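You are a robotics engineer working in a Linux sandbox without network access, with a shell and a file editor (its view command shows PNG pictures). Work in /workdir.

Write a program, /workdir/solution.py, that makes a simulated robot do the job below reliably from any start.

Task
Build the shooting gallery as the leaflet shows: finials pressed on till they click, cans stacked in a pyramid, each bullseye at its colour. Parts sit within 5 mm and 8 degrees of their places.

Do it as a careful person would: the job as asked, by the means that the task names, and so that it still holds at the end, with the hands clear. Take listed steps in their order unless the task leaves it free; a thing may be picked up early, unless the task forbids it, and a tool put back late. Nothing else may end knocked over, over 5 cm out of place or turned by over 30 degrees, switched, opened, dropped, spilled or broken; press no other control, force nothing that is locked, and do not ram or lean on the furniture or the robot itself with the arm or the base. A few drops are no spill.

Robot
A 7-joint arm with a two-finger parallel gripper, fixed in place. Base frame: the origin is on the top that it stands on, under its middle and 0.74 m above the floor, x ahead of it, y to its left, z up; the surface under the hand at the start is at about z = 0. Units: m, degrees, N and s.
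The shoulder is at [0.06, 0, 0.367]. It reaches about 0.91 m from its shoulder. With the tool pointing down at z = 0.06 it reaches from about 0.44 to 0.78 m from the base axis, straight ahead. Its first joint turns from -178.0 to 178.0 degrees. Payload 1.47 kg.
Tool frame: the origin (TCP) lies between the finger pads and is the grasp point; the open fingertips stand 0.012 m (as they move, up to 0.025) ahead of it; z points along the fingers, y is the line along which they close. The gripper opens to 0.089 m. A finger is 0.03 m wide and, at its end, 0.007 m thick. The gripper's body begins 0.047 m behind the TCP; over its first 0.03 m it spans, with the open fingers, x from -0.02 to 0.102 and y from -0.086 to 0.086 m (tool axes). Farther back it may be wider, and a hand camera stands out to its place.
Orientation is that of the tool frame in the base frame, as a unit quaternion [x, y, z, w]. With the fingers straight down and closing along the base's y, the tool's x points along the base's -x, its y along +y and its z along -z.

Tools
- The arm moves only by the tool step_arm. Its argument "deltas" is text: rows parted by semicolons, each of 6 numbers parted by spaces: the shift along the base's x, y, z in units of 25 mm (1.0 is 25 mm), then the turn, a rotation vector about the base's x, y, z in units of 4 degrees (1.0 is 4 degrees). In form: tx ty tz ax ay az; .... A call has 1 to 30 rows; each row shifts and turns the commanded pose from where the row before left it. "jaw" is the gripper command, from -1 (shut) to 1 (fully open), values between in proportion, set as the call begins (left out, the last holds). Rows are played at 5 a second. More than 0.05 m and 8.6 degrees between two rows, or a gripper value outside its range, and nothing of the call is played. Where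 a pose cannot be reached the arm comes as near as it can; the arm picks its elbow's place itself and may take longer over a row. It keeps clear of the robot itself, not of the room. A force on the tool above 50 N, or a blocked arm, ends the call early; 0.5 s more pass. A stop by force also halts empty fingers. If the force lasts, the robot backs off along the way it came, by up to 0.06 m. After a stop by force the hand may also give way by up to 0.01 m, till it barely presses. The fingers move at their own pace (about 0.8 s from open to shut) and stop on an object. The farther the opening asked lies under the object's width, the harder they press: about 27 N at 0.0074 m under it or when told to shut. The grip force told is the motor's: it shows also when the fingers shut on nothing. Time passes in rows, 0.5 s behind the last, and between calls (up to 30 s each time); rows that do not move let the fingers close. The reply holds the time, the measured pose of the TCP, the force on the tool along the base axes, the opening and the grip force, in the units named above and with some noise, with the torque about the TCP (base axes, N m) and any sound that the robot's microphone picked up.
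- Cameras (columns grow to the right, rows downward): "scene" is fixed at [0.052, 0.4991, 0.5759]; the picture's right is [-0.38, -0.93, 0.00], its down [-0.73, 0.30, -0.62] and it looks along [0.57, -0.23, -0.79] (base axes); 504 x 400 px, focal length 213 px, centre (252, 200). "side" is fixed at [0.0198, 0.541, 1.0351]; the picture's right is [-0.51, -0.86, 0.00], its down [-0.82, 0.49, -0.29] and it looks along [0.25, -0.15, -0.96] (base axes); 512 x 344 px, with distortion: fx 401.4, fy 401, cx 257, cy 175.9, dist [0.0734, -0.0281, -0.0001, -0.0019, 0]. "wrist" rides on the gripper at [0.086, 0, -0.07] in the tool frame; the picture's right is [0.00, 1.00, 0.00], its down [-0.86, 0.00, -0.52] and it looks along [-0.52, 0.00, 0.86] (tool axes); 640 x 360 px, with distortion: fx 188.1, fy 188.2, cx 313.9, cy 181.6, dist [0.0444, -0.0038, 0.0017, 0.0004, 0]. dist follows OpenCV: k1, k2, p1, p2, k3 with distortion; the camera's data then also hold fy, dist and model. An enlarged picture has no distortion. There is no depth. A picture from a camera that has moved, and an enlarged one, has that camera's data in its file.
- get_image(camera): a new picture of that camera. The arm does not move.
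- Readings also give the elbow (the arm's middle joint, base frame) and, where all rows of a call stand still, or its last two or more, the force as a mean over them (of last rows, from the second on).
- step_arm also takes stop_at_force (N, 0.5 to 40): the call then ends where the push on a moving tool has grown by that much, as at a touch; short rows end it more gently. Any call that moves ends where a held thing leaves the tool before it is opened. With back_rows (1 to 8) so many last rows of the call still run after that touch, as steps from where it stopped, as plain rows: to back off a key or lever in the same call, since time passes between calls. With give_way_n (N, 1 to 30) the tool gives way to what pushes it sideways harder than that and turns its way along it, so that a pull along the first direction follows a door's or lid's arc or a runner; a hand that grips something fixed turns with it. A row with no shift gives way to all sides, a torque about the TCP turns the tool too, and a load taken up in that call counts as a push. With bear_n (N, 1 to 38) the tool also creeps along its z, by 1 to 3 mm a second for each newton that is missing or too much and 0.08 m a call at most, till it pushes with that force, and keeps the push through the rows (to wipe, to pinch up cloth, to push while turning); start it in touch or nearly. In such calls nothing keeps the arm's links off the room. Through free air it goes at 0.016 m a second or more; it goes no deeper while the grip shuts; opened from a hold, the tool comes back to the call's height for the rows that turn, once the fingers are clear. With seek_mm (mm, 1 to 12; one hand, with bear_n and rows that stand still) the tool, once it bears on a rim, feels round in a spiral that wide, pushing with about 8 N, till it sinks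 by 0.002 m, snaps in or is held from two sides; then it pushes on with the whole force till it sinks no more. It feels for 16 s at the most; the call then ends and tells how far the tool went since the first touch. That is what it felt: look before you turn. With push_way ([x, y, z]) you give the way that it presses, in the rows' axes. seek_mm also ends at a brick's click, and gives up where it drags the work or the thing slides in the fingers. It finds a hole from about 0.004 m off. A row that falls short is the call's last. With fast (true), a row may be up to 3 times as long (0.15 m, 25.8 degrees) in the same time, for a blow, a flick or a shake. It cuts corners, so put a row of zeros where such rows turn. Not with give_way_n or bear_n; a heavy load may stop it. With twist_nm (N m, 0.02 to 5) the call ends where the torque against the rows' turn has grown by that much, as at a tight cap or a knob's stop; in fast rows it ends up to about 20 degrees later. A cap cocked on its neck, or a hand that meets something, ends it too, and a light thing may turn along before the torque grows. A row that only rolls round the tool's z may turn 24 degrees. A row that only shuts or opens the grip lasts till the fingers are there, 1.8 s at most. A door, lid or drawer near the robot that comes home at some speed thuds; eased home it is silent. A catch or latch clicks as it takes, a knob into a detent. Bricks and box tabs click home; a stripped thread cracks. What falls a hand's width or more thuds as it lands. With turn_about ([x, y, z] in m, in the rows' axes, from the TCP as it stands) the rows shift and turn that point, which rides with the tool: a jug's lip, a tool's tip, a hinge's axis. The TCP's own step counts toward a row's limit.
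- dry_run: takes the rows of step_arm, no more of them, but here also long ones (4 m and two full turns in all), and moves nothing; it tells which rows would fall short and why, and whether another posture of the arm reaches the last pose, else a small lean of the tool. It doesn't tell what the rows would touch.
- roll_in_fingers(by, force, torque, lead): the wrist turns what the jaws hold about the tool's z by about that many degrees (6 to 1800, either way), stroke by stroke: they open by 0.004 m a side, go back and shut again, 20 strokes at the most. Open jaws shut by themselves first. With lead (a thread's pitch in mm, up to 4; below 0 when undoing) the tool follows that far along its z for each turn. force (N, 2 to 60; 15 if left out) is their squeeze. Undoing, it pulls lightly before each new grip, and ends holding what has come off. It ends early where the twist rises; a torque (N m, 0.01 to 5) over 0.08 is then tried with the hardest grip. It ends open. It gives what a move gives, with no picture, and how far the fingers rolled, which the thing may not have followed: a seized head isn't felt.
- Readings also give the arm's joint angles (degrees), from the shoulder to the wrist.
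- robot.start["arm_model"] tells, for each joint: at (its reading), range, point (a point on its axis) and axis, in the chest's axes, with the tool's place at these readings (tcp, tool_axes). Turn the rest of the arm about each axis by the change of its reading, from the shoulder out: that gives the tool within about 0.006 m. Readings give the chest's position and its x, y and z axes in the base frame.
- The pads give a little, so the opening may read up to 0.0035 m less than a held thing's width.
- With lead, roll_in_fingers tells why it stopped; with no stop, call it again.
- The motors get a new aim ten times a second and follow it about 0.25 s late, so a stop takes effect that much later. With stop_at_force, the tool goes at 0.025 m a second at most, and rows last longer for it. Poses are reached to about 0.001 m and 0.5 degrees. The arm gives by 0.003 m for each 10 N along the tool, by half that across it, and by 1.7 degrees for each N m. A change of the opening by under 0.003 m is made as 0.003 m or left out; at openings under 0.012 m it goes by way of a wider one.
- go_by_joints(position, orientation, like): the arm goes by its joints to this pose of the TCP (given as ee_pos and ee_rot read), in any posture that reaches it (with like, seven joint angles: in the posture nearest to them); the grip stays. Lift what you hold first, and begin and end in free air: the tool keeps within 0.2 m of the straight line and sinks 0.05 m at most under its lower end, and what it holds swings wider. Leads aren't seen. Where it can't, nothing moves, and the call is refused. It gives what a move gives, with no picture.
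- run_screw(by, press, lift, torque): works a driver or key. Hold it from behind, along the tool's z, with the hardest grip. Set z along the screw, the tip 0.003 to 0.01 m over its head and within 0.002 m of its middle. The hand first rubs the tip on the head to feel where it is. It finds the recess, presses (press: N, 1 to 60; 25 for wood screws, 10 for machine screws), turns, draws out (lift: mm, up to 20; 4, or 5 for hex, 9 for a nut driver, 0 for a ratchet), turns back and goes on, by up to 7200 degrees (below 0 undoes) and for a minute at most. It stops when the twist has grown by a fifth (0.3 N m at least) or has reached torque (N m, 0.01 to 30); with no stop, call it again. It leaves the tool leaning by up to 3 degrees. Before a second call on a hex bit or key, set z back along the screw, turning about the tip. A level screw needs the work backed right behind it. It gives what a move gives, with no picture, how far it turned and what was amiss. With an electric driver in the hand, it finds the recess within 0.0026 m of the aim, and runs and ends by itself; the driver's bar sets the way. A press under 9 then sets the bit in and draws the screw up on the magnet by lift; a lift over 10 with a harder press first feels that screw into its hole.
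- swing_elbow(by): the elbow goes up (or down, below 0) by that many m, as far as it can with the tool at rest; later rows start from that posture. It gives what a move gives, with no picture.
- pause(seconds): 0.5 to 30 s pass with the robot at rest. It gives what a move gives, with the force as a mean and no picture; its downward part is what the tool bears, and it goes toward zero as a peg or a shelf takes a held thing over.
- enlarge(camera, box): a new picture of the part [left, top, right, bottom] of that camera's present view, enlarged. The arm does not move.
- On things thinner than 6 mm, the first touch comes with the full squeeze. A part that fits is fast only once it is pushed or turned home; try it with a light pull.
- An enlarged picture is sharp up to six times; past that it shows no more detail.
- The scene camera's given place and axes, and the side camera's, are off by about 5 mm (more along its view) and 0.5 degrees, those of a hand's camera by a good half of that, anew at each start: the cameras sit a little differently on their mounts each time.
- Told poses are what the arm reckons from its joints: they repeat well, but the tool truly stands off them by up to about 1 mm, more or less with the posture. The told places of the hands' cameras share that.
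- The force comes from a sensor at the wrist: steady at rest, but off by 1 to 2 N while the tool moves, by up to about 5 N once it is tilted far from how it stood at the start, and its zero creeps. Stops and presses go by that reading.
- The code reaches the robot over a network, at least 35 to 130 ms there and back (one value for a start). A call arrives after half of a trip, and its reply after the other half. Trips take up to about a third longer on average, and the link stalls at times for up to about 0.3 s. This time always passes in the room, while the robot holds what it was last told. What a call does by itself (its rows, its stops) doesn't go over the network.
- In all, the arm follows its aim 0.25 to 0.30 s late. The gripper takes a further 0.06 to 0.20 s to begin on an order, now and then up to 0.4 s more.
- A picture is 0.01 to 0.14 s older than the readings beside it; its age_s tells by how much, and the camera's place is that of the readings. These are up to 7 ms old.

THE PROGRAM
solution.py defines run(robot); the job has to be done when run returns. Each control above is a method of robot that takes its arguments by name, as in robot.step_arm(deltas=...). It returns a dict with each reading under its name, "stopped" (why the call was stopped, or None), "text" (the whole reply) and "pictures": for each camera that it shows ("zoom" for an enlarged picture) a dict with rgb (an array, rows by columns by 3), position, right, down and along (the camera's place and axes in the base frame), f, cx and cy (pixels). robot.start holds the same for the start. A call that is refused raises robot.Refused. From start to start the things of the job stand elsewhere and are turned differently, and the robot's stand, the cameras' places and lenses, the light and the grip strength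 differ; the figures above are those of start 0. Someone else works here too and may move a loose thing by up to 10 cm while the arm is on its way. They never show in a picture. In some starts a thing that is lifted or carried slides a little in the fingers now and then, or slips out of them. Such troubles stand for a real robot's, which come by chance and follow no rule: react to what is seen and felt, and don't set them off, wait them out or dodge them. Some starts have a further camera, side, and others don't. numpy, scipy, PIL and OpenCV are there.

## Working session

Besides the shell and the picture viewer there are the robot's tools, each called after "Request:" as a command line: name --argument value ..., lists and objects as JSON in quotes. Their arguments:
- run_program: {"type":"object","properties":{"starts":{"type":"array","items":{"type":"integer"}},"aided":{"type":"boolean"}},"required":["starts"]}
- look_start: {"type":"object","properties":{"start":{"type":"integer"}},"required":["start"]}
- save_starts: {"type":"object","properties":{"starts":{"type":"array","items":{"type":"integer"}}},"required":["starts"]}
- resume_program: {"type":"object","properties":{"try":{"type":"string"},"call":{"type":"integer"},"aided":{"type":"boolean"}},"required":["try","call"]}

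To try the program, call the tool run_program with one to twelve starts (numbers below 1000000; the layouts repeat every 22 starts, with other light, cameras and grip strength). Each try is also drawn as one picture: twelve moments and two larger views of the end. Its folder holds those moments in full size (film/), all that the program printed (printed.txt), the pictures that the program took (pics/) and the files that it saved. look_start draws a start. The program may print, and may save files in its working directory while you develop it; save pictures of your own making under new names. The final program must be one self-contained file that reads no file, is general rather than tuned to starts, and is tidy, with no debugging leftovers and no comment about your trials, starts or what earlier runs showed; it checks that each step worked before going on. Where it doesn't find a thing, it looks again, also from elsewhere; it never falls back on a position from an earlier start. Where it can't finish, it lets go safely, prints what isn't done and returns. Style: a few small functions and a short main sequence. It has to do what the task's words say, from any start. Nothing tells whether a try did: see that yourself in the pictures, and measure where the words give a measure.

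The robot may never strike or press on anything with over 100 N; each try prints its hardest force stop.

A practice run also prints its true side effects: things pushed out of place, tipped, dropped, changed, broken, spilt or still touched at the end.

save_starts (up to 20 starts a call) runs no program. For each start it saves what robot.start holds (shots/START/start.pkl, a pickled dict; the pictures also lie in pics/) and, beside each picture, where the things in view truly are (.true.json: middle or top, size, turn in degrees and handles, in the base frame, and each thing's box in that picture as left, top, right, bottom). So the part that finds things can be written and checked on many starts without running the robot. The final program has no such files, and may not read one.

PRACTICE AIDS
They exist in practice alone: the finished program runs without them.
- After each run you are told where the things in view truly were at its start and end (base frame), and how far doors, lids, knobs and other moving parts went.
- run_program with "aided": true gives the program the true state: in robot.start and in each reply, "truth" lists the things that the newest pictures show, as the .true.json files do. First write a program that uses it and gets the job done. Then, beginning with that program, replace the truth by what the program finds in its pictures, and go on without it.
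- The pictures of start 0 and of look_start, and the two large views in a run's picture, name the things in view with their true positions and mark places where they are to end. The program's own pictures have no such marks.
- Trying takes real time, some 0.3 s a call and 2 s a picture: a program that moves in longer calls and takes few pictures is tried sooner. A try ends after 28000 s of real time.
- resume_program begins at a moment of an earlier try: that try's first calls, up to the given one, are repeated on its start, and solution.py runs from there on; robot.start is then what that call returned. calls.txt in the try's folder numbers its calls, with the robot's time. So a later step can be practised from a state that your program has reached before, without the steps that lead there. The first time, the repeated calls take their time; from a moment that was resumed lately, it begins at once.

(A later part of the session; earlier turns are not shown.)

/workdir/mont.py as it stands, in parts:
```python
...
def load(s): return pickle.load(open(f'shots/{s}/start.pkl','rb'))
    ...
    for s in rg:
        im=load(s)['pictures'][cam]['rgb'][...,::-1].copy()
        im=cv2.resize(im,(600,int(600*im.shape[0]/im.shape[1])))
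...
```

View /workdir/v/m_scene0.png

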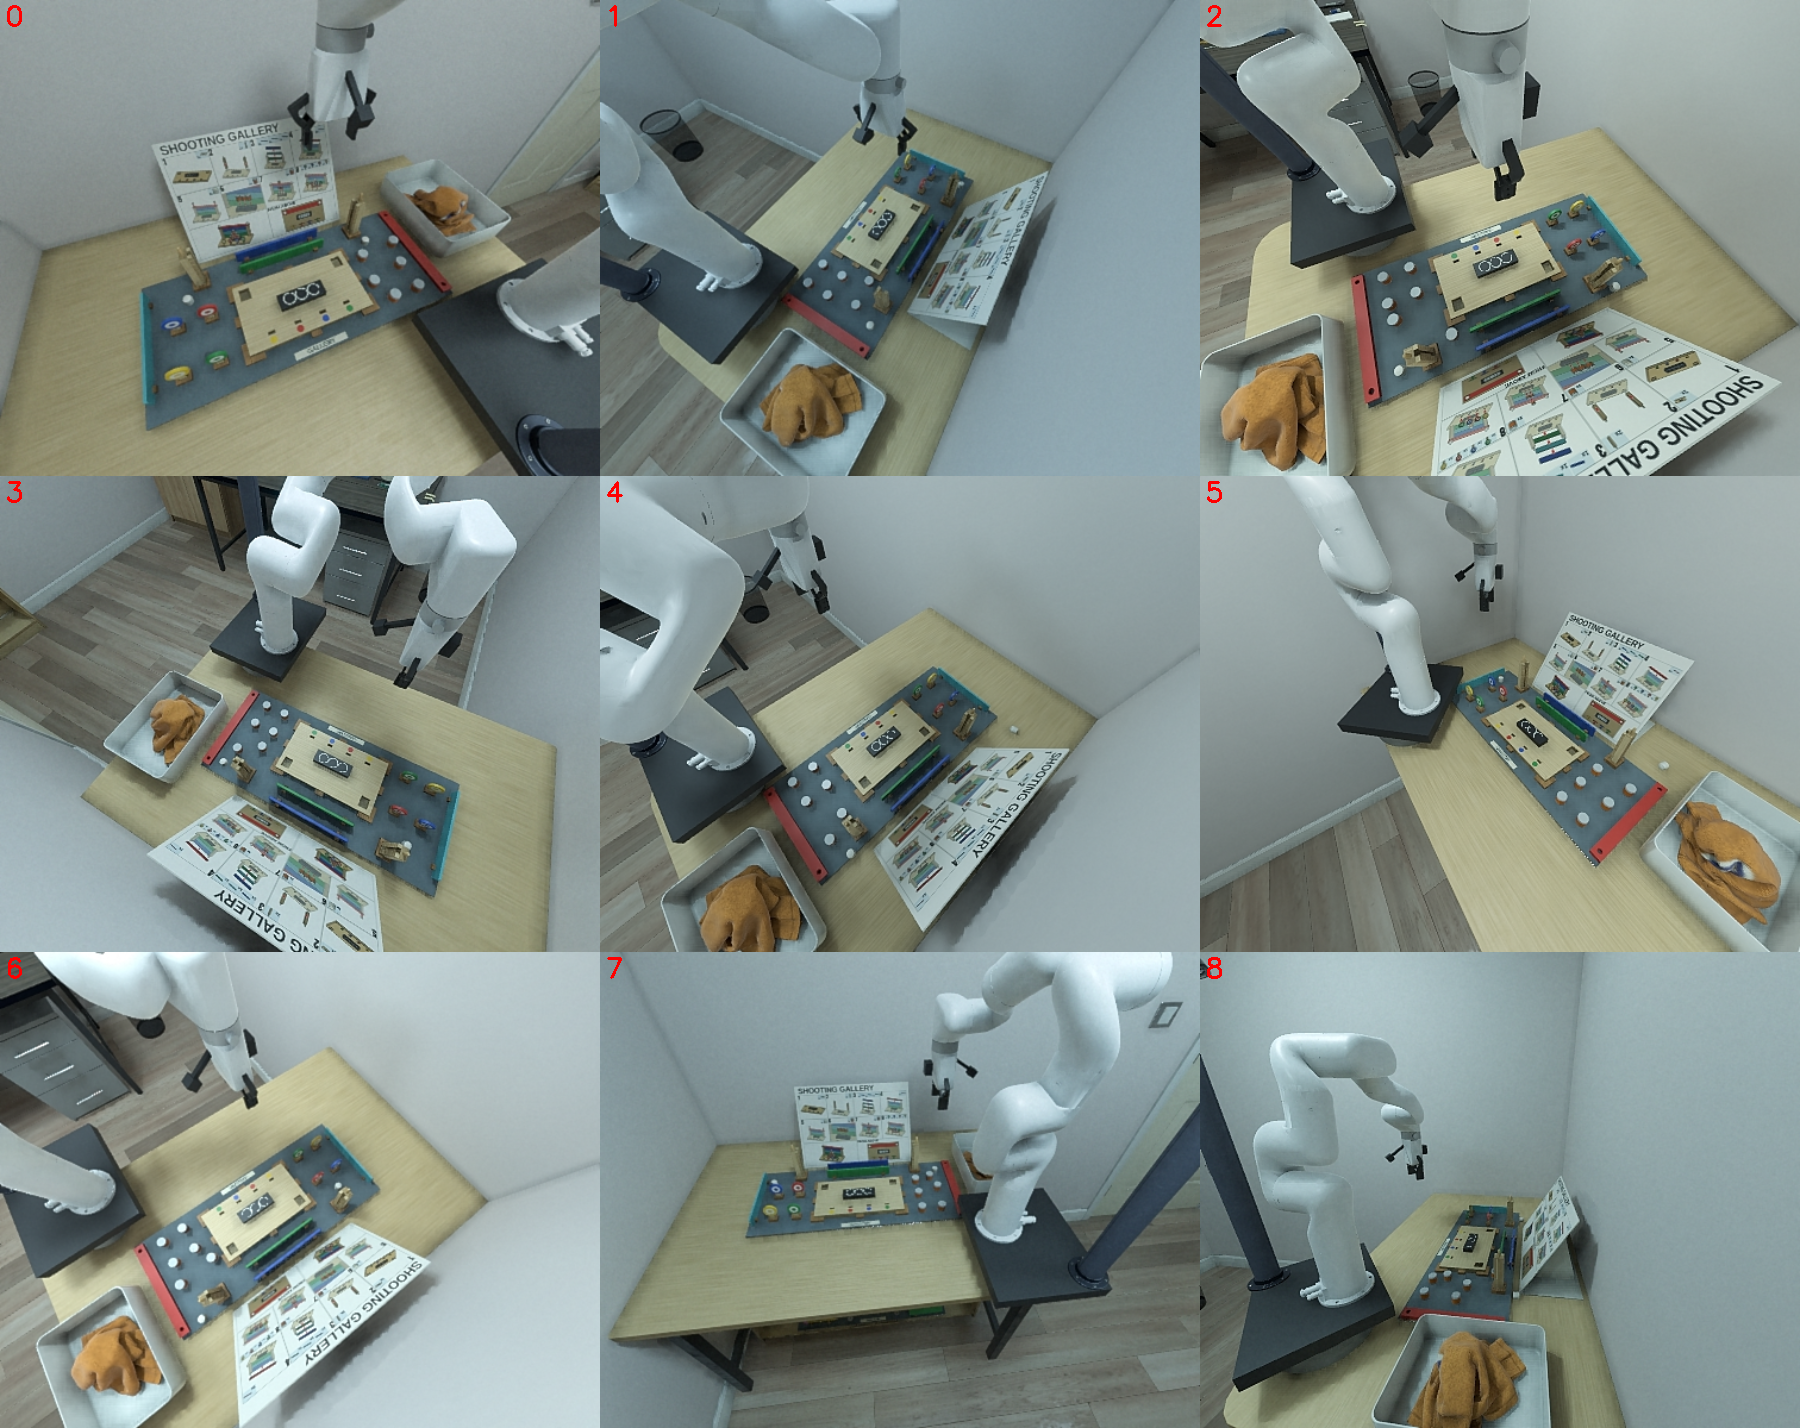

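View /workdir/v/m_wrist0.png

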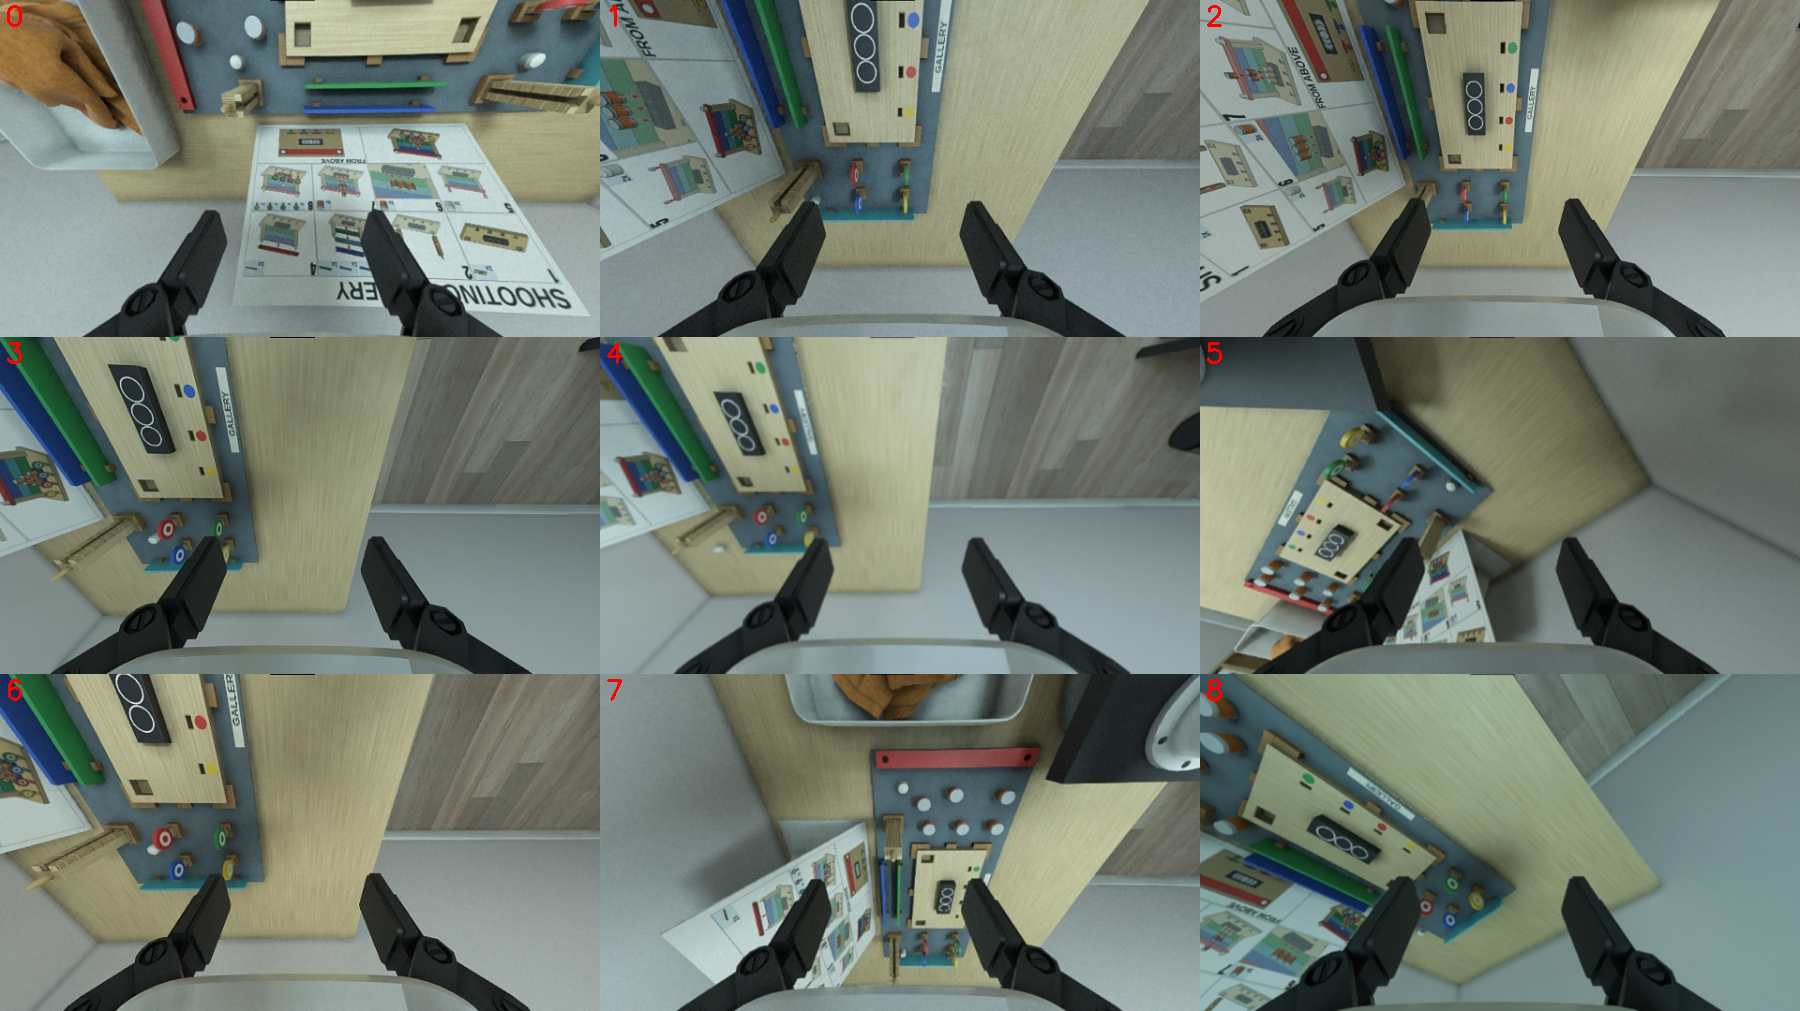

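```bash
cd /workdir; cat > tr.py <<'E'
import json,glob,numpy as np
for s in range(20):
    th={}
    for f in glob.glob(f'shots/{s}/pics/*.true.json'):
        for t in json.load(open(f))['things']:
            th[(t['name'],tuple(t['centre']))]=t
    T=list(th.values())
    g=[t for t in T if t['name']=='green back slat'][0]
    b=[t for t in T if t['name']=='blue back slat'][0]
    a=np.radians(g['yaw']); R=np.array([[np.cos(a),-np.sin(a)],[np.sin(a),np.cos(a)]])
    o=np.array(g['centre'][:2])
    print('==',s,'green',g['centre'],g['yaw'],'robot in kit',(R.T@(-o)).round(3))
    print('   ', '; '.join(f"{t['name'][:9]} {(R.T@(np.array(t['centre'][:2])-o)*1000).round().astype(int).tolist()} {t['centre'][2]*1000:.0f} {(t['yaw']-g['yaw']+180)%360-180:.0f}" for t in sorted(T,key=lambda t:t['name'])))
    if s==0: N=set()
    for t in T:
        if t['name'] not in N: N.add(t['name']); print(t)
E
python3 tr.py
```

```text
== 0 green [0.41, 0.395, 0.029] -90.0 robot in kit [ 0.395 -0.41 ]
    blue back [0, 40] 29 0; blue bull [-275, -87] 43 0; green bac [0, 0] 29 0; green bul [-203, -187] 43 0; grooved p [-210, 13] 86 0; grooved p [210, 13] 86 -180; orange to [192, -76] 25 77; orange to [291, -68] 25 1; orange to [178, -152] 25 -107; orange to [269, -132] 25 0; orange to [203, -202] 25 0; orange to [269, -202] 25 0; red bulls [-203, -87] 43 0; red roof  [335, -97] 17 90; teal back [-335, -97] 29 90; yellow bu [-275, -187] 43 0
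{'name': 'grooved post', 'centre': [0.423, 0.605, 0.086], 'size': [0.024, 0.028, 0.149], 'yaw': -90.0, 'tilt': 0, 'foot_top_z': [0.011, 0.16], 'box': [149, 208, 174, 241]}
{'name': 'green back slat', 'centre': [0.41, 0.395, 0.029], 'size': [0.229, 0.006, 0.036], 'yaw': -90.0, 'tilt': 0, 'foot_top_z': [0.011, 0.047], 'box': [201, 200, 272, 231]}
{'name': 'teal back slat', 'centre': [0.313, 0.73, 0.029], 'size': [0.229, 0.006, 0.036], 'yaw': 0.0, 'tilt': 0, 'foot_top_z': [0.011, 0.047], 'box': [117, 246, 130, 341]}
{'name': 'blue back slat', 'centre': [0.45, 0.395, 0.029], 'size': [0.229, 0.006, 0.036], 'yaw': -90.0, 'tilt': 0, 'foot_top_z': [0.011, 0.047], 'box': [197, 191, 267, 220]}
{'name': 'red roof beam', 'centre': [0.313, 0.06, 0.017], 'size': [0.28, 0.028, 0.012], 'yaw': 0.0, 'tilt': 0, 'foot_top_z': [0.011, 0.023], 'box': [317, 177, 380, 246]}
{'name': 'yellow bullseye', 'centre': [0.223, 0.67, 0.043], 'size': [0.04, 0.006, 0.063], 'yaw': -90.0, 'tilt': 0, 'foot_top_z': [0.011, 0.074], 'box': [138, 308, 159, 320]}
{'name': 'red bullseye', 'centre': [0.323, 0.598, 0.043], 'size': [0.04, 0.006, 0.063], 'yaw': -90.0, 'tilt': 0, 'foot_top_z': [0.011, 0.074], 'box': [166, 256, 182, 268]}
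{'name': 'blue bullseye', 'centre': [0.323, 0.67, 0.043], 'size': [0.04, 0.006, 0.063], 'yaw': -90.0, 'tilt': 0, 'foot_top_z': [0.011, 0.074], 'box': [135, 266, 153, 278]}
{'name': 'green bullseye', 'centre': [0.223, 0.598, 0.043], 'size': [0.04, 0.006, 0.063], 'yaw': -90.0, 'tilt': 0, 'foot_top_z': [0.011, 0.074], 'box': [172, 295, 191, 306]}
{'name': 'orange toy can', 'centre': [0.334, 0.203, 0.025], 'size': [0.025, 0.025, 0.028], 'yaw': -13.0, 'tilt': 0, 'foot_top_z': [0.011, 0.039], 'box': [299, 209, 309, 221]}
== 1 green [0.395, -0.36, 0.029] -180.0 robot in kit [ 0.395 -0.36 ]
    blue back [0, 40] 29 0; blue bull [-275, -87] 43 0; green bac [0, 0] 29 0; green bul [-203, -187] 43 0; grooved p [-210, 13] 86 0; grooved p [210, 13] 86 -180; orange to [176, -56] 25 -75; orange to [251, -49] 25 71; orange to [203, -132] 25 0; orange to [269, -132] 25 0; orange to [203, -202] 25 0; orange to [269, -202] 25 0; red bulls [-203, -87] 43 0; red roof  [335, -97] 17 90; teal back [-335, -97] 29 90; yellow bu [-275, -187] 43 0
== 2 green [0.295, -0.41, 0.029] 180.0 robot in kit [ 0.295 -0.41 ]
    blue back [0, 40] 29 0; blue bull [-275, -87] 43 0; green bac [0, 0] 29 0; green bul [-203, -187] 43 0; grooved p [-210, 13] 86 0; grooved p [210, 13] 86 -180; orange to [152, -10] 25 33; orange to [264, -91] 25 79; orange to [203, -132] 25 0; orange to [269, -132] 25 0; orange to [203, -202] 25 0; orange to [269, -202] 25 0; red bulls [-203, -87] 43 0; red roof  [335, -97] 17 90; teal back [-335, -97] 29 90; yellow bu [-275, -187] 43 0
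== 3 green [0.395, -0.41, 0.029] 180.0 robot in kit [ 0.395 -0.41 ]
    blue back [0, 40] 29 0; blue bull [-275, -87] 43 0; green bac [0, 0] 29 0; green bul [-203, -187] 43 0; grooved p [-210, 13] 86 0; grooved p [210, 13] 86 -180; orange to [209, -76] 25 -45; orange to [272, -38] 25 0; orange to [203, -132] 25 0; orange to [269, -132] 25 0; orange to [203, -202] 25 0; orange to [269, -202] 25 0; red bulls [-203, -87] 43 0; red roof  [335, -97] 17 90; teal back [-335, -97] 29 90; yellow bu [-275, -187] 43 0
== 4 green [0.395, -0.36, 0.029] 180.0 robot in kit [ 0.395 -0.36 ]
    blue back [0, 40] 29 0; blue bull [-275, -87] 43 0; green bac [0, 0] 29 0; green bul [-203, -187] 43 0; grooved p [-210, 13] 86 0; grooved p [210, 13] 86 -180; orange to [215, -42] 25 -122; orange to [274, -12] 25 87; orange to [203, -132] 25 0; orange to [269, -132] 25 0; orange to [203, -202] 25 0; orange to [269, -202] 25 0; red bulls [-203, -87] 43 0; red roof  [335, -97] 17 90; teal back [-335, -97] 29 90; yellow bu [-275, -187] 43 0
== 5 green [0.506, 0.074, 0.029] -45.0 robot in kit [-0.305 -0.41 ]
    blue back [-1, 40] 29 0; blue bull [-275, -87] 43 0; green bac [0, 0] 29 0; green bul [-204, -187] 43 0; grooved p [-211, 13] 86 0; grooved p [209, 13] 86 -180; orange to [202, -62] 25 0; orange to [291, -45] 25 41; orange to [203, -132] 25 0; orange to [279, -121] 25 167; orange to [202, -202] 25 0; orange to [269, -202] 25 0; red bulls [-203, -87] 43 0; red roof  [334, -97] 17 90; teal back [-336, -97] 29 90; yellow bu [-275, -187] 43 0
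== 6 green [0.395, -0.41, 0.029] 180.0 robot in kit [ 0.395 -0.41 ]
    blue back [0, 40] 29 0; blue bull [-275, -87] 43 0; green bac [0, 0] 29 0; green bul [-203, -187] 43 0; grooved p [-210, 13] 86 0; grooved p [210, 13] 86 -180; orange to [178, -81] 25 -79; orange to [281, -70] 25 177; orange to [203, -132] 25 0; orange to [269, -132] 25 0; orange to [203, -202] 25 0; orange to [269, -202] 25 0; red bulls [-203, -87] 43 0; red roof  [335, -97] 17 90; teal back [-335, -97] 29 90; yellow bu [-275, -187] 43 0
== 7 green [0.445, -0.36, 0.029] -180.0 robot in kit [ 0.445 -0.36 ]
    blue back [0, 40] 29 0; blue bull [-275, -87] 43 0; green bac [0, 0] 29 0; green bul [-203, -187] 43 0; grooved p [-210, 13] 86 0; grooved p [210, 13] 86 -180; orange to [203, -62] 25 0; orange to [257, -47] 25 -88; orange to [203, -132] 25 0; orange to [274, -106] 25 45; orange to [203, -202] 25 0; orange to [269, -202] 25 0; red bulls [-203, -87] 43 0; red roof  [335, -97] 17 90; teal back [-335, -97] 29 90; yellow bu [-275, -187] 43 0
== 8 green [0.569, -0.011, 0.029] -135.0 robot in kit [ 0.395 -0.41 ]
    blue back [0, 40] 29 0; blue bull [-275, -87] 43 0; green bac [0, 0] 29 0; green bul [-204, -187] 43 0; grooved p [-211, 13] 86 0; grooved p [209, 13] 86 -180; orange to [154, -7] 25 -77; orange to [219, -85] 25 77; orange to [187, -158] 25 177; orange to [275, -104] 25 4; orange to [202, -202] 25 0; orange to [269, -202] 25 0; red bulls [-203, -87] 43 0; red roof  [334, -97] 17 90; teal back [-336, -97] 29 90; yellow bu [-276, -187] 43 0
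== 9 green [0.506, 0.074, 0.029] -45.0 robot in kit [-0.305 -0.41 ]
    blue back [-1, 40] 29 0; blue bull [-275, -87] 43 0; green bac [0, 0] 29 0; green bul [-204, -187] 43 0; grooved p [-211, 13] 86 0; grooved p [209, 13] 86 -180; orange to [212, -58] 25 -56; orange to [278, -74] 25 -37; orange to [203, -132] 25 0; orange to [268, -132] 25 0; orange to [202, -202] 25 0; orange to [269, -202] 25 0; red bulls [-203, -87] 43 0; red roof  [334, -97] 17 90; teal back [-336, -97] 29 90; yellow bu [-275, -187] 43 0
== 10 green [0.345, -0.41, 0.029] 180.0 robot in kit [ 0.345 -0.41 ]
    blue back [0, 40] 29 0; blue bull [-275, -87] 43 0; green bac [0, 0] 29 0; green bul [-203, -187] 43 0; grooved p [-210, 13] 86 0; grooved p [210, 13] 86 -180; orange to [202, -75] 25 -78; orange to [269, -62] 25 0; orange to [203, -132] 25 0; orange to [261, -124] 25 49; orange to [203, -202] 25 0; orange to [269, -202] 25 0; red bulls [-203, -87] 43 0; red roof  [335, -97] 17 90; teal back [-335, -97] 29 90; yellow bu [-275, -187] 43 0
== 11 green [0.41, 0.395, 0.029] -90.0 robot in kit [ 0.395 -0.41 ]
    blue back [0, 40] 29 0; blue bull [-275, -87] 43 0; green bac [0, 0] 29 0; green bul [-203, -187] 43 0; grooved p [-210, 13] 86 0; grooved p [210, 13] 86 -180; orange to [196, -42] 25 -4; orange to [230, -90] 25 136; orange to [182, -135] 25 -51; orange to [291, -117] 25 162; orange to [203, -202] 25 0; orange to [269, -202] 25 0; red bulls [-203, -87] 43 0; red roof  [335, -97] 17 90; teal back [-335, -97] 29 90; yellow bu [-275, -187] 43 0
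== 12 green [0.506, 0.074, 0.029] -45.0 robot in kit [-0.305 -0.41 ]
    blue back [-1, 40] 29 0; blue bull [-275, -87] 43 0; green bac [0, 0] 29 0; green bul [-204, -187] 43 0; grooved p [-211, 13] 86 0; grooved p [209, 13] 86 -180; orange to [202, -62] 25 0; orange to [269, -62] 25 0; orange to [203, -132] 25 0; orange to [268, -132] 25 0; orange to [202, -202] 25 0; orange to [269, -202] 25 0; red bulls [-203, -87] 43 0; red roof  [334, -97] 17 90; teal back [-336, -97] 29 90; yellow bu [-275, -187] 43 0
== 13 green [0.345, -0.41, 0.029] -180.0 robot in kit [ 0.345 -0.41 ]
    blue back [0, 40] 29 0; blue bull [-275, -87] 43 0; green bac [0, 0] 29 0; green bul [-203, -187] 43 0; grooved p [-210, 13] 86 0; grooved p [210, 13] 86 -180; orange to [203, -62] 25 0; orange to [289, -87] 25 113; orange to [189, -157] 25 126; orange to [269, -132] 25 0; orange to [203, -202] 25 0; orange to [269, -202] 25 0; red bulls [-203, -87] 43 0; red roof  [335, -97] 17 90; teal back [-335, -97] 29 90; yellow bu [-275, -187] 43 0
== 14 green [0.345, -0.41, 0.029] 180.0 robot in kit [ 0.345 -0.41 ]
    blue back [0, 40] 29 0; blue bull [-275, -87] 43 0; green bac [0, 0] 29 0; green bul [-203, -187] 43 0; grooved p [-210, 13] 86 0; grooved p [210, 13] 86 -180; orange to [203, -62] 25 0; orange to [257, -32] 25 -10; orange to [203, -132] 25 0; orange to [292, -121] 25 -81; orange to [203, -202] 25 0; orange to [269, -202] 25 0; red bulls [-203, -87] 43 0; red roof  [335, -97] 17 90; teal back [-335, -97] 29 90; yellow bu [-275, -187] 43 0
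== 15 green [0.395, -0.36, 0.029] 180.0 robot in kit [ 0.395 -0.36 ]
    blue back [0, 40] 29 0; blue bull [-275, -87] 43 0; green bac [0, 0] 29 0; green bul [-203, -187] 43 0; grooved p [-210, 13] 86 0; grooved p [210, 13] 86 -180; orange to [203, -62] 25 0; orange to [253, -55] 25 -92; orange to [203, -132] 25 0; orange to [269, -132] 25 0; orange to [203, -202] 25 0; orange to [269, -202] 25 0; red bulls [-203, -87] 43 0; red roof  [335, -97] 17 90; teal back [-335, -97] 29 90; yellow bu [-275, -187] 43 0
== 16 green [0.506, 0.074, 0.029] -45.0 robot in kit [-0.305 -0.41 ]
    blue back [-1, 40] 29 0; blue bull [-275, -87] 43 0; green bac [0, 0] 29 0; green bul [-204, -187] 43 0; grooved p [-211, 13] 86 0; grooved p [209, 13] 86 -180; orange to [202, -62] 25 0; orange to [269, -62] 25 0; orange to [203, -132] 25 0; orange to [268, -132] 25 0; orange to [202, -202] 25 0; orange to [269, -202] 25 0; red bulls [-203, -87] 43 0; red roof  [334, -97] 17 90; teal back [-336, -97] 29 90; yellow bu [-275, -187] 43 0
== 17 green [0.395, -0.36, 0.029] 180.0 robot in kit [ 0.395 -0.36 ]
    blue back [0, 40] 29 0; blue bull [-275, -87] 43 0; green bac [0, 0] 29 0; green bul [-203, -187] 43 0; grooved p [-210, 13] 86 0; grooved p [210, 13] 86 -180; orange to [162, -1] 25 10; orange to [265, -49] 25 -71; orange to [180, -158] 25 161; orange to [271, -110] 25 -104; orange to [203, -202] 25 0; orange to [269, -202] 25 0; red bulls [-203, -87] 43 0; red roof  [335, -97] 17 90; teal back [-335, -97] 29 90; yellow bu [-275, -187] 43 0
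== 18 green [0.295, -0.41, 0.029] 180.0 robot in kit [ 0.295 -0.41 ]
    blue back [0, 40] 29 0; blue bull [-275, -87] 43 0; green bac [0, 0] 29 0; green bul [-203, -187] 43 0; grooved p [-210, 13] 86 0; grooved p [210, 13] 86 -180; orange to [190, -83] 25 57; orange to [244, -76] 25 -110; orange to [217, -128] 25 -86; orange to [287, -132] 25 69; orange to [203, -202] 25 0; orange to [269, -202] 25 0; red bulls [-203, -87] 43 0; red roof  [335, -97] 17 90; teal back [-335, -97] 29 90; yellow bu [-275, -187] 43 0
== 19 green [0.295, -0.41, 0.029] -180.0 robot in kit [ 0.295 -0.41 ]
    blue back [0, 40] 29 0; blue bull [-275, -87] 43 0; green bac [0, 0] 29 0; green bul [-203, -187] 43 0; grooved p [-210, 13] 86 0; grooved p [210, 13] 86 -180; orange to [186, -54] 25 -142; orange to [269, -62] 25 0; orange to [203, -132] 25 0; orange to [250, -107] 25 -106; orange to [203, -202] 25 0; orange to [269, -202] 25 0; red bulls [-203, -87] 43 0; red roof  [335, -97] 17 90; teal back [-335, -97] 29 90; yellow bu [-275, -187] 43 0
```

View /workdir/v/m_scene1.png

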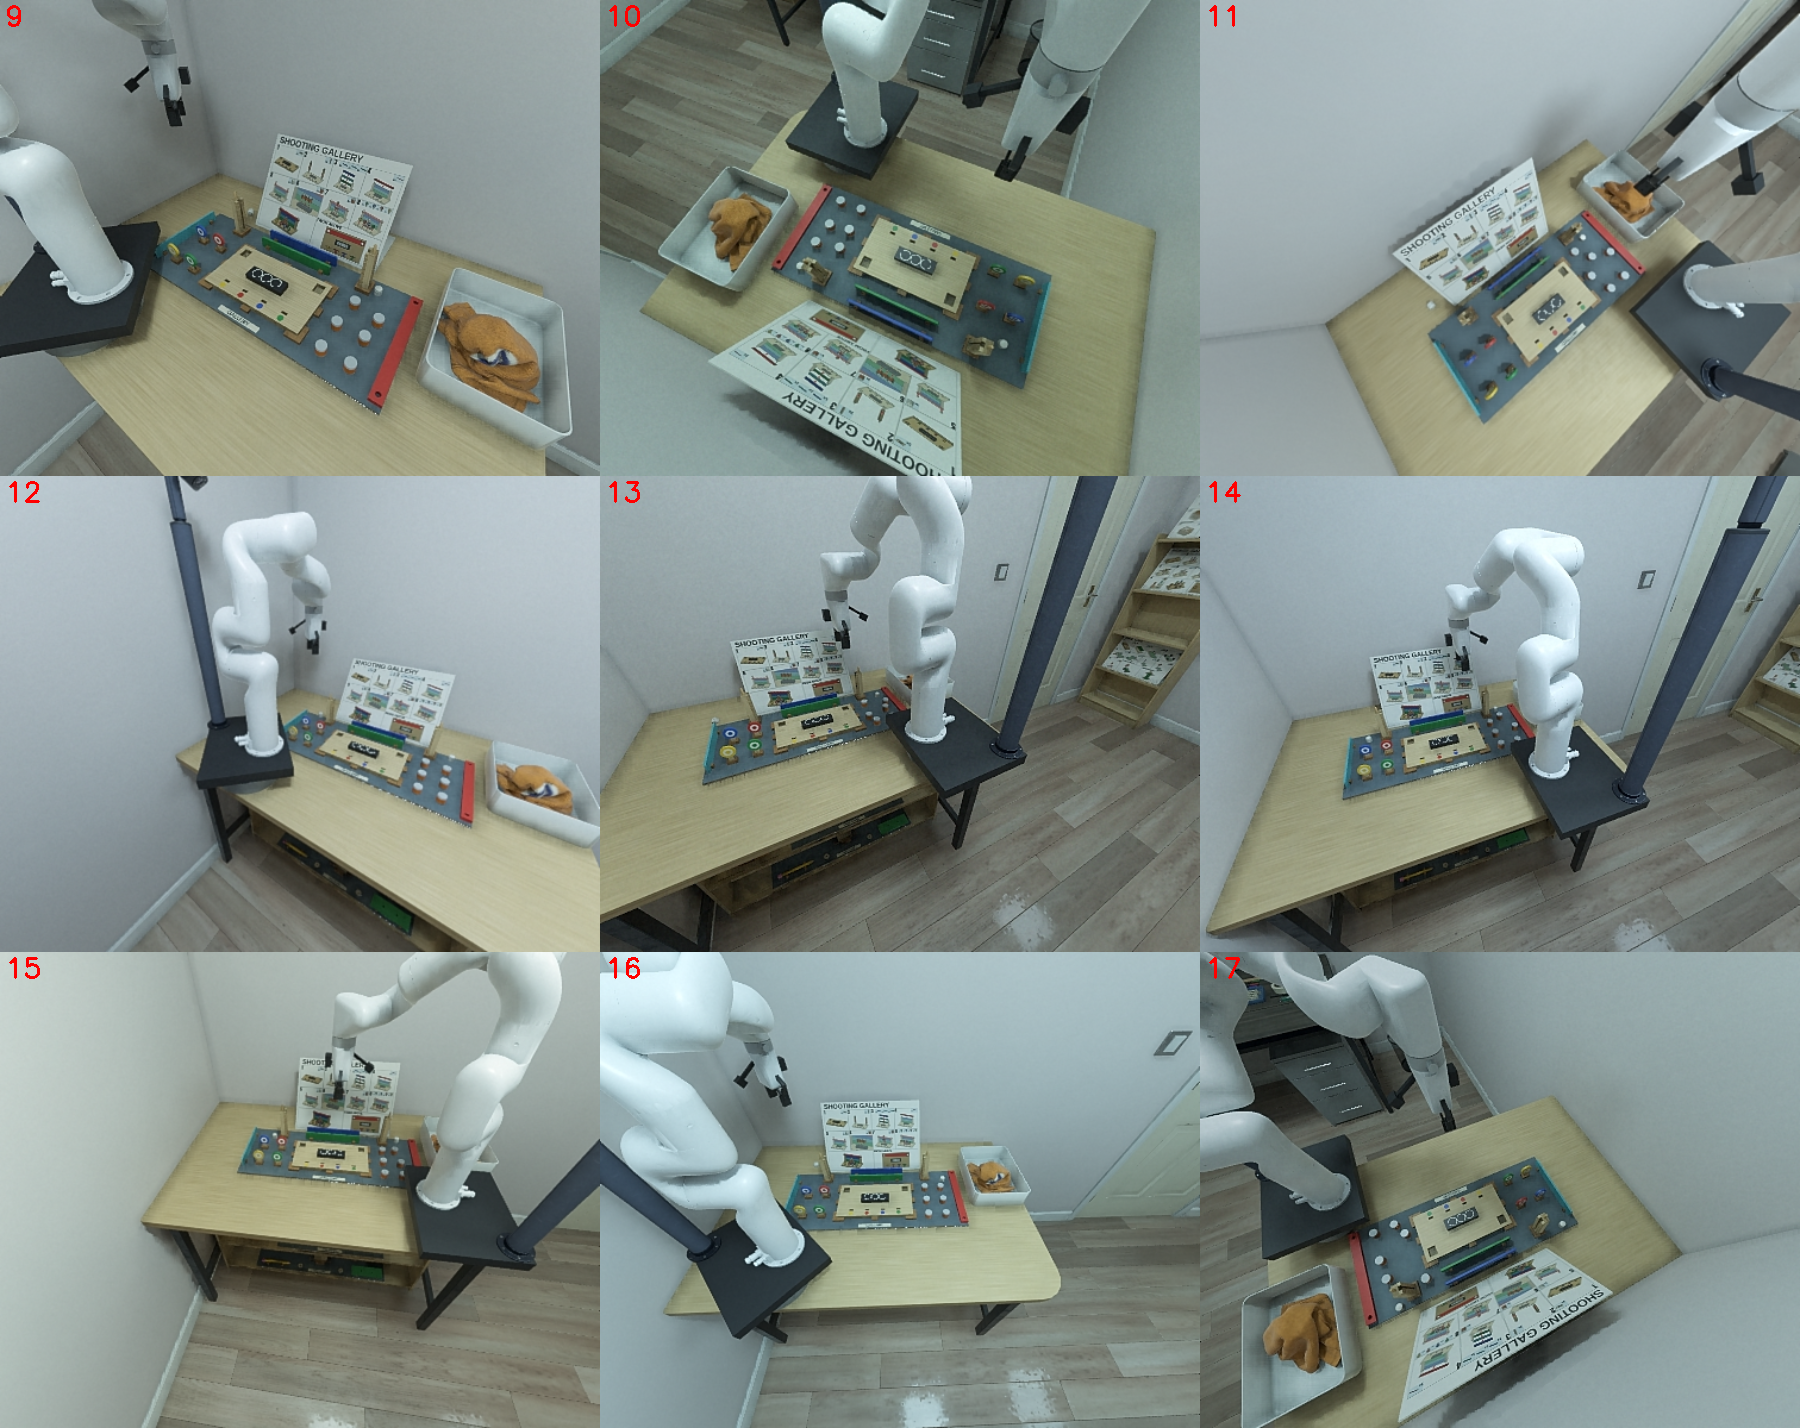

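```bash
cd /workdir; cat > lib0.py <<'E'
import numpy as np, cv2, pickle
from scipy.spatial.transform import Rotation as Rot
def down(yaw):
    "tool down; camera side (tool x) points along yaw"
    a=np.radians(yaw); x=np.array([np.cos(a),np.sin(a),0]); z=np.array([0,0,-1.])
    return np.column_stack([x,np.cross(z,x),z])
class A:
    def __init__(s,robot): s.r=robot; s.last=robot.start; s.n=0
    def pose(s): return np.array(s.last['ee_pos']),Rot.from_quat(s.last['ee_rot']).as_matrix()
    def go(s,p,R=None,step=0.04,**k):
        p0,R0=s.pose(); R=R0 if R is None else R
        d=np.array(p)-p0; w=Rot.from_matrix(R@R0.T).as_rotvec(degrees=True)
        n=int(max(1,np.ceil(np.linalg.norm(d)/step),np.ceil(np.linalg.norm(w)/8)))
        row=' '.join('%.4f'%v for v in np.r_[d/n/0.025,w/n/4])
        s.last=s.r.step_arm(deltas=';'.join([row]*n),**k)
        print('go',np.round(p,4),'->',s.last['text'].replace('\n',' | '),list(s.last['pictures']))
        return s.last
    def save(s,name,pic):
        cv2.imwrite(name+'.png',pic['rgb'][...,::-1]); pickle.dump(pic,open(name+'.pkl','wb'))
    def zoom(s,name,cam,box):
        r=s.r.enlarge(camera=cam,box=box); p=r['pictures']['zoom']; s.save(name,p)
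        print(name,box,{k:(v if k!='rgb' else v.shape) for k,v in p.items()}); return p
    def pic(s,name,cam='wrist'):
        r=s.r.get_image(camera=cam); p=r['pictures'][cam]; s.save(name,p); return p
E
cat lib0.py > solution.py; cat >> solution.py <<'E'
def run(robot):
    a=A(robot)
    print(robot.start.get('truth'))
    # start 0: kit x = -base y, kit y = base x
    a.zoom('s_leaf','scene',[120,90,290,230])
    a.zoom('s_base','scene',[180,200,330,320])
    a.go([0.43,0.395,0.30],down(180))
    a.pic('w0')
    for i,b in enumerate([[200,130,440,265],[200,200,440,335],[200,130,320,200],[320,130,440,200],[200,190,320,260],[320,190,440,260]]): a.zoom(f'w0_{i}','wrist',b)
    a.go([0.30,0.395,0.20],down(180))
    a.pic('w1')
    a.zoom('w1_0','wrist',[160,0,480,180])
    a.zoom('w1_1','wrist',[160,100,480,280])
    a.go([0.28,0.62,0.20],down(180))
    a.pic('w2')
    a.zoom('w2_0','wrist',[160,0,480,180])
    a.zoom('w2_1','wrist',[160,100,480,280])
    a.go([0.30,0.395,0.25],down(180))
    a.go([0.30,0.17,0.22],down(180))
    a.pic('w3')
    a.zoom('w3_0','wrist',[160,0,480,180])
    a.zoom('w3_1','wrist',[160,100,480,280])
E
```

```text
(no output)
```

Request:
run_program --starts '[0]' --aided true

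```text
start 0: the program ran to its end; ended at 11 s after 23 calls; force stops 0; side effects: none; picture: runs/003_start0/film.png
truly, at the start (base frame, m): grooved post middle [0.423, 0.605, 0.086], turned -90.0 degrees; grooved post middle [0.423, 0.185, 0.086], turned 90.0 degrees; green back slat middle [0.41, 0.395, 0.029], turned -90.0 degrees; teal back slat middle [0.313, 0.73, 0.029], turned 0.0 degrees; blue back slat middle [0.45, 0.395, 0.029], turned -90.0 degrees; red roof beam middle [0.313, 0.06, 0.017], turned 0.0 degrees; yellow bullseye middle [0.223, 0.67, 0.043], turned -90.0 degrees; red bullseye middle [0.323, 0.598, 0.043], turned -90.0 degrees; blue bullseye middle [0.323, 0.67, 0.043], turned -90.0 degrees; green bullseye middle [0.223, 0.598, 0.043], turned -90.0 degrees; orange toy can middle [0.334, 0.203, 0.025], turned -13.0 degrees; orange toy can middle [0.342, 0.104, 0.025], turned -89.0 degrees; orange toy can middle [0.258, 0.217, 0.025], turned 163.0 degrees; orange toy can middle [0.278, 0.126, 0.025], turned -90.0 degrees; orange toy can middle [0.208, 0.192, 0.025], turned -90.0 degrees; orange toy can middle [0.208, 0.126, 0.025], turned -90.0 degrees
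truly, at the end (base frame, m): grooved post middle [0.423, 0.605, 0.086], turned -90.0 degrees; grooved post middle [0.423, 0.185, 0.086], turned 90.0 degrees; green back slat middle [0.41, 0.395, 0.029], turned -90.0 degrees; teal back slat middle [0.313, 0.73, 0.029], turned 0.0 degrees; blue back slat middle [0.45, 0.395, 0.029], turned -90.0 degrees; red roof beam middle [0.313, 0.06, 0.017], turned 0.0 degrees; yellow bullseye middle [0.223, 0.67, 0.043], turned -90.0 degrees; red bullseye middle [0.323, 0.598, 0.043], turned -90.0 degrees; blue bullseye middle [0.323, 0.67, 0.043], turned -90.0 degrees; green bullseye middle [0.223, 0.598, 0.043], turned -90.0 degrees; orange toy can middle [0.334, 0.203, 0.025], turned -13.0 degrees; orange toy can middle [0.342, 0.104, 0.025], turned -89.0 degrees; orange toy can middle [0.258, 0.217, 0.025], turned 163.0 degrees; orange toy can middle [0.278, 0.126, 0.025], turned -90.0 degrees; orange toy can middle [0.208, 0.192, 0.025], turned -90.0 degrees; orange toy can middle [0.208, 0.126, 0.025], turned -90.0 degrees
.2804, 0.6204, 0.1997] | ee_rot: [0.0, 1.0, -0.002, 0.0] | wrist_force: [-0.1, 0.0, 0.2] | torque: [0.02, -0.03, -0.01] | opening: 0.0888 | finger_force: 0.1 | joint angles: [54.4, 47.5, 24.8, 72.4, -20.1, 64.4, -99.3] | elbow: [0.187, 0.215, 0.5299] | joints allow a turn about the tool's z of: [300.0, -80.0] | chest position: [0.0002, -0.0001, 0.3669] | chest axes: [[1.0, 0.0, 0.0], [0.0, 1.0, 0.0], [0.0, 0.0, 1.0]] []
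w2_0 [160, 0, 480, 180] {'position': array([0.193 , 0.6206, 0.2695]), 'right': array([-1.5e-03,  1.0e+00,  3.0e-04]), 'down': array([0.8564, 0.0011, 0.5162]), 'along': array([ 0.5162,  0.001 , -0.8564]), 'f': 386.6, 'cx': 308.6, 'cy': 361.5, 'age_s': 0.042, 'rgb': (358, 640, 3)}
w2_1 [160, 100, 480, 280] {'position': array([0.193 , 0.6205, 0.2694]), 'right': array([-1.6e-03,  1.0e+00,  7.0e-04]), 'down': array([0.8562, 0.001 , 0.5165]), 'along': array([ 0.5165,  0.0014, -0.8562]), 'f': 378.6, 'cx': 308.9, 'cy': 163.0, 'age_s': 0.041, 'rgb': (358, 640, 3)}
go [0.3   0.395 0.25 ] -> t: 8.6 | ee_pos: [0.3002, 0.3943, 0.2498] | ee_rot: [-0.001, 1.0, 0.005, -0.002] | wrist_force: [0.2, 0.1, -0.1] | torque: [-0.03, 0.03, -0.01] | opening: 0.0888 | finger_force: 0.2 | joint angles: [30.0, 4.2, 28.9, 126.1, -2.0, 49.8, -120.0] | elbow: [0.1058, 0.0561, 0.6561] | joints allow a turn about the tool's z of: [290.0, -50.0] | chest position: [0.0002, -0.0001, 0.3669] | chest axes: [[1.0, 0.0, 0.0], [0.0, 1.0, 0.0], [0.0, 0.0, 1.0]] []
go [0.3  0.17 0.22] -> t: 10.4 | ee_pos: [0.2996, 0.1703, 0.22] | ee_rot: [0.002, 1.0, 0.001, 0.001] | wrist_force: [0.3, -0.1, -0.3] | torque: [0.01, 0.04, -0.01] | opening: 0.0888 | finger_force: 0.1 | joint angles: [23.7, -26.2, 12.5, 160.5, 7.7, 45.3, -150.2] | elbow: [-0.0209, -0.0231, 0.6531] | joints allow a turn about the tool's z of: [210.0, -80.0] | chest position: [0.0002, -0.0001, 0.3669] | chest axes: [[1.0, 0.0, 0.0], [0.0, 1.0, 0.0], [0.0, 0.0, 1.0]] []
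w3_0 [160, 0, 480, 180] {'position': array([0.2127, 0.1715, 0.2896]), 'right': array([ 4.4e-03,  1.0e+00, -6.0e-04]), 'down': array([ 0.8558, -0.0036,  0.5173]), 'along': array([ 0.5173, -0.0028, -0.8558]), 'f': 386.6, 'cx': 308.6, 'cy': 361.5, 'age_s': 0.036, 'rgb': (358, 640, 3)}
w3_1 [160, 100, 480, 280] {'position': array([0.2128, 0.1716, 0.2896]), 'right': array([ 0.0045,  1.    , -0.0011]), 'down': array([ 0.8559, -0.0034,  0.5172]), 'along': array([ 0.5172, -0.0033, -0.8559]), 'f': 378.6, 'cx': 308.9, 'cy': 163.0, 'age_s': 0.056, 'rgb': (358, 640, 3)}
```

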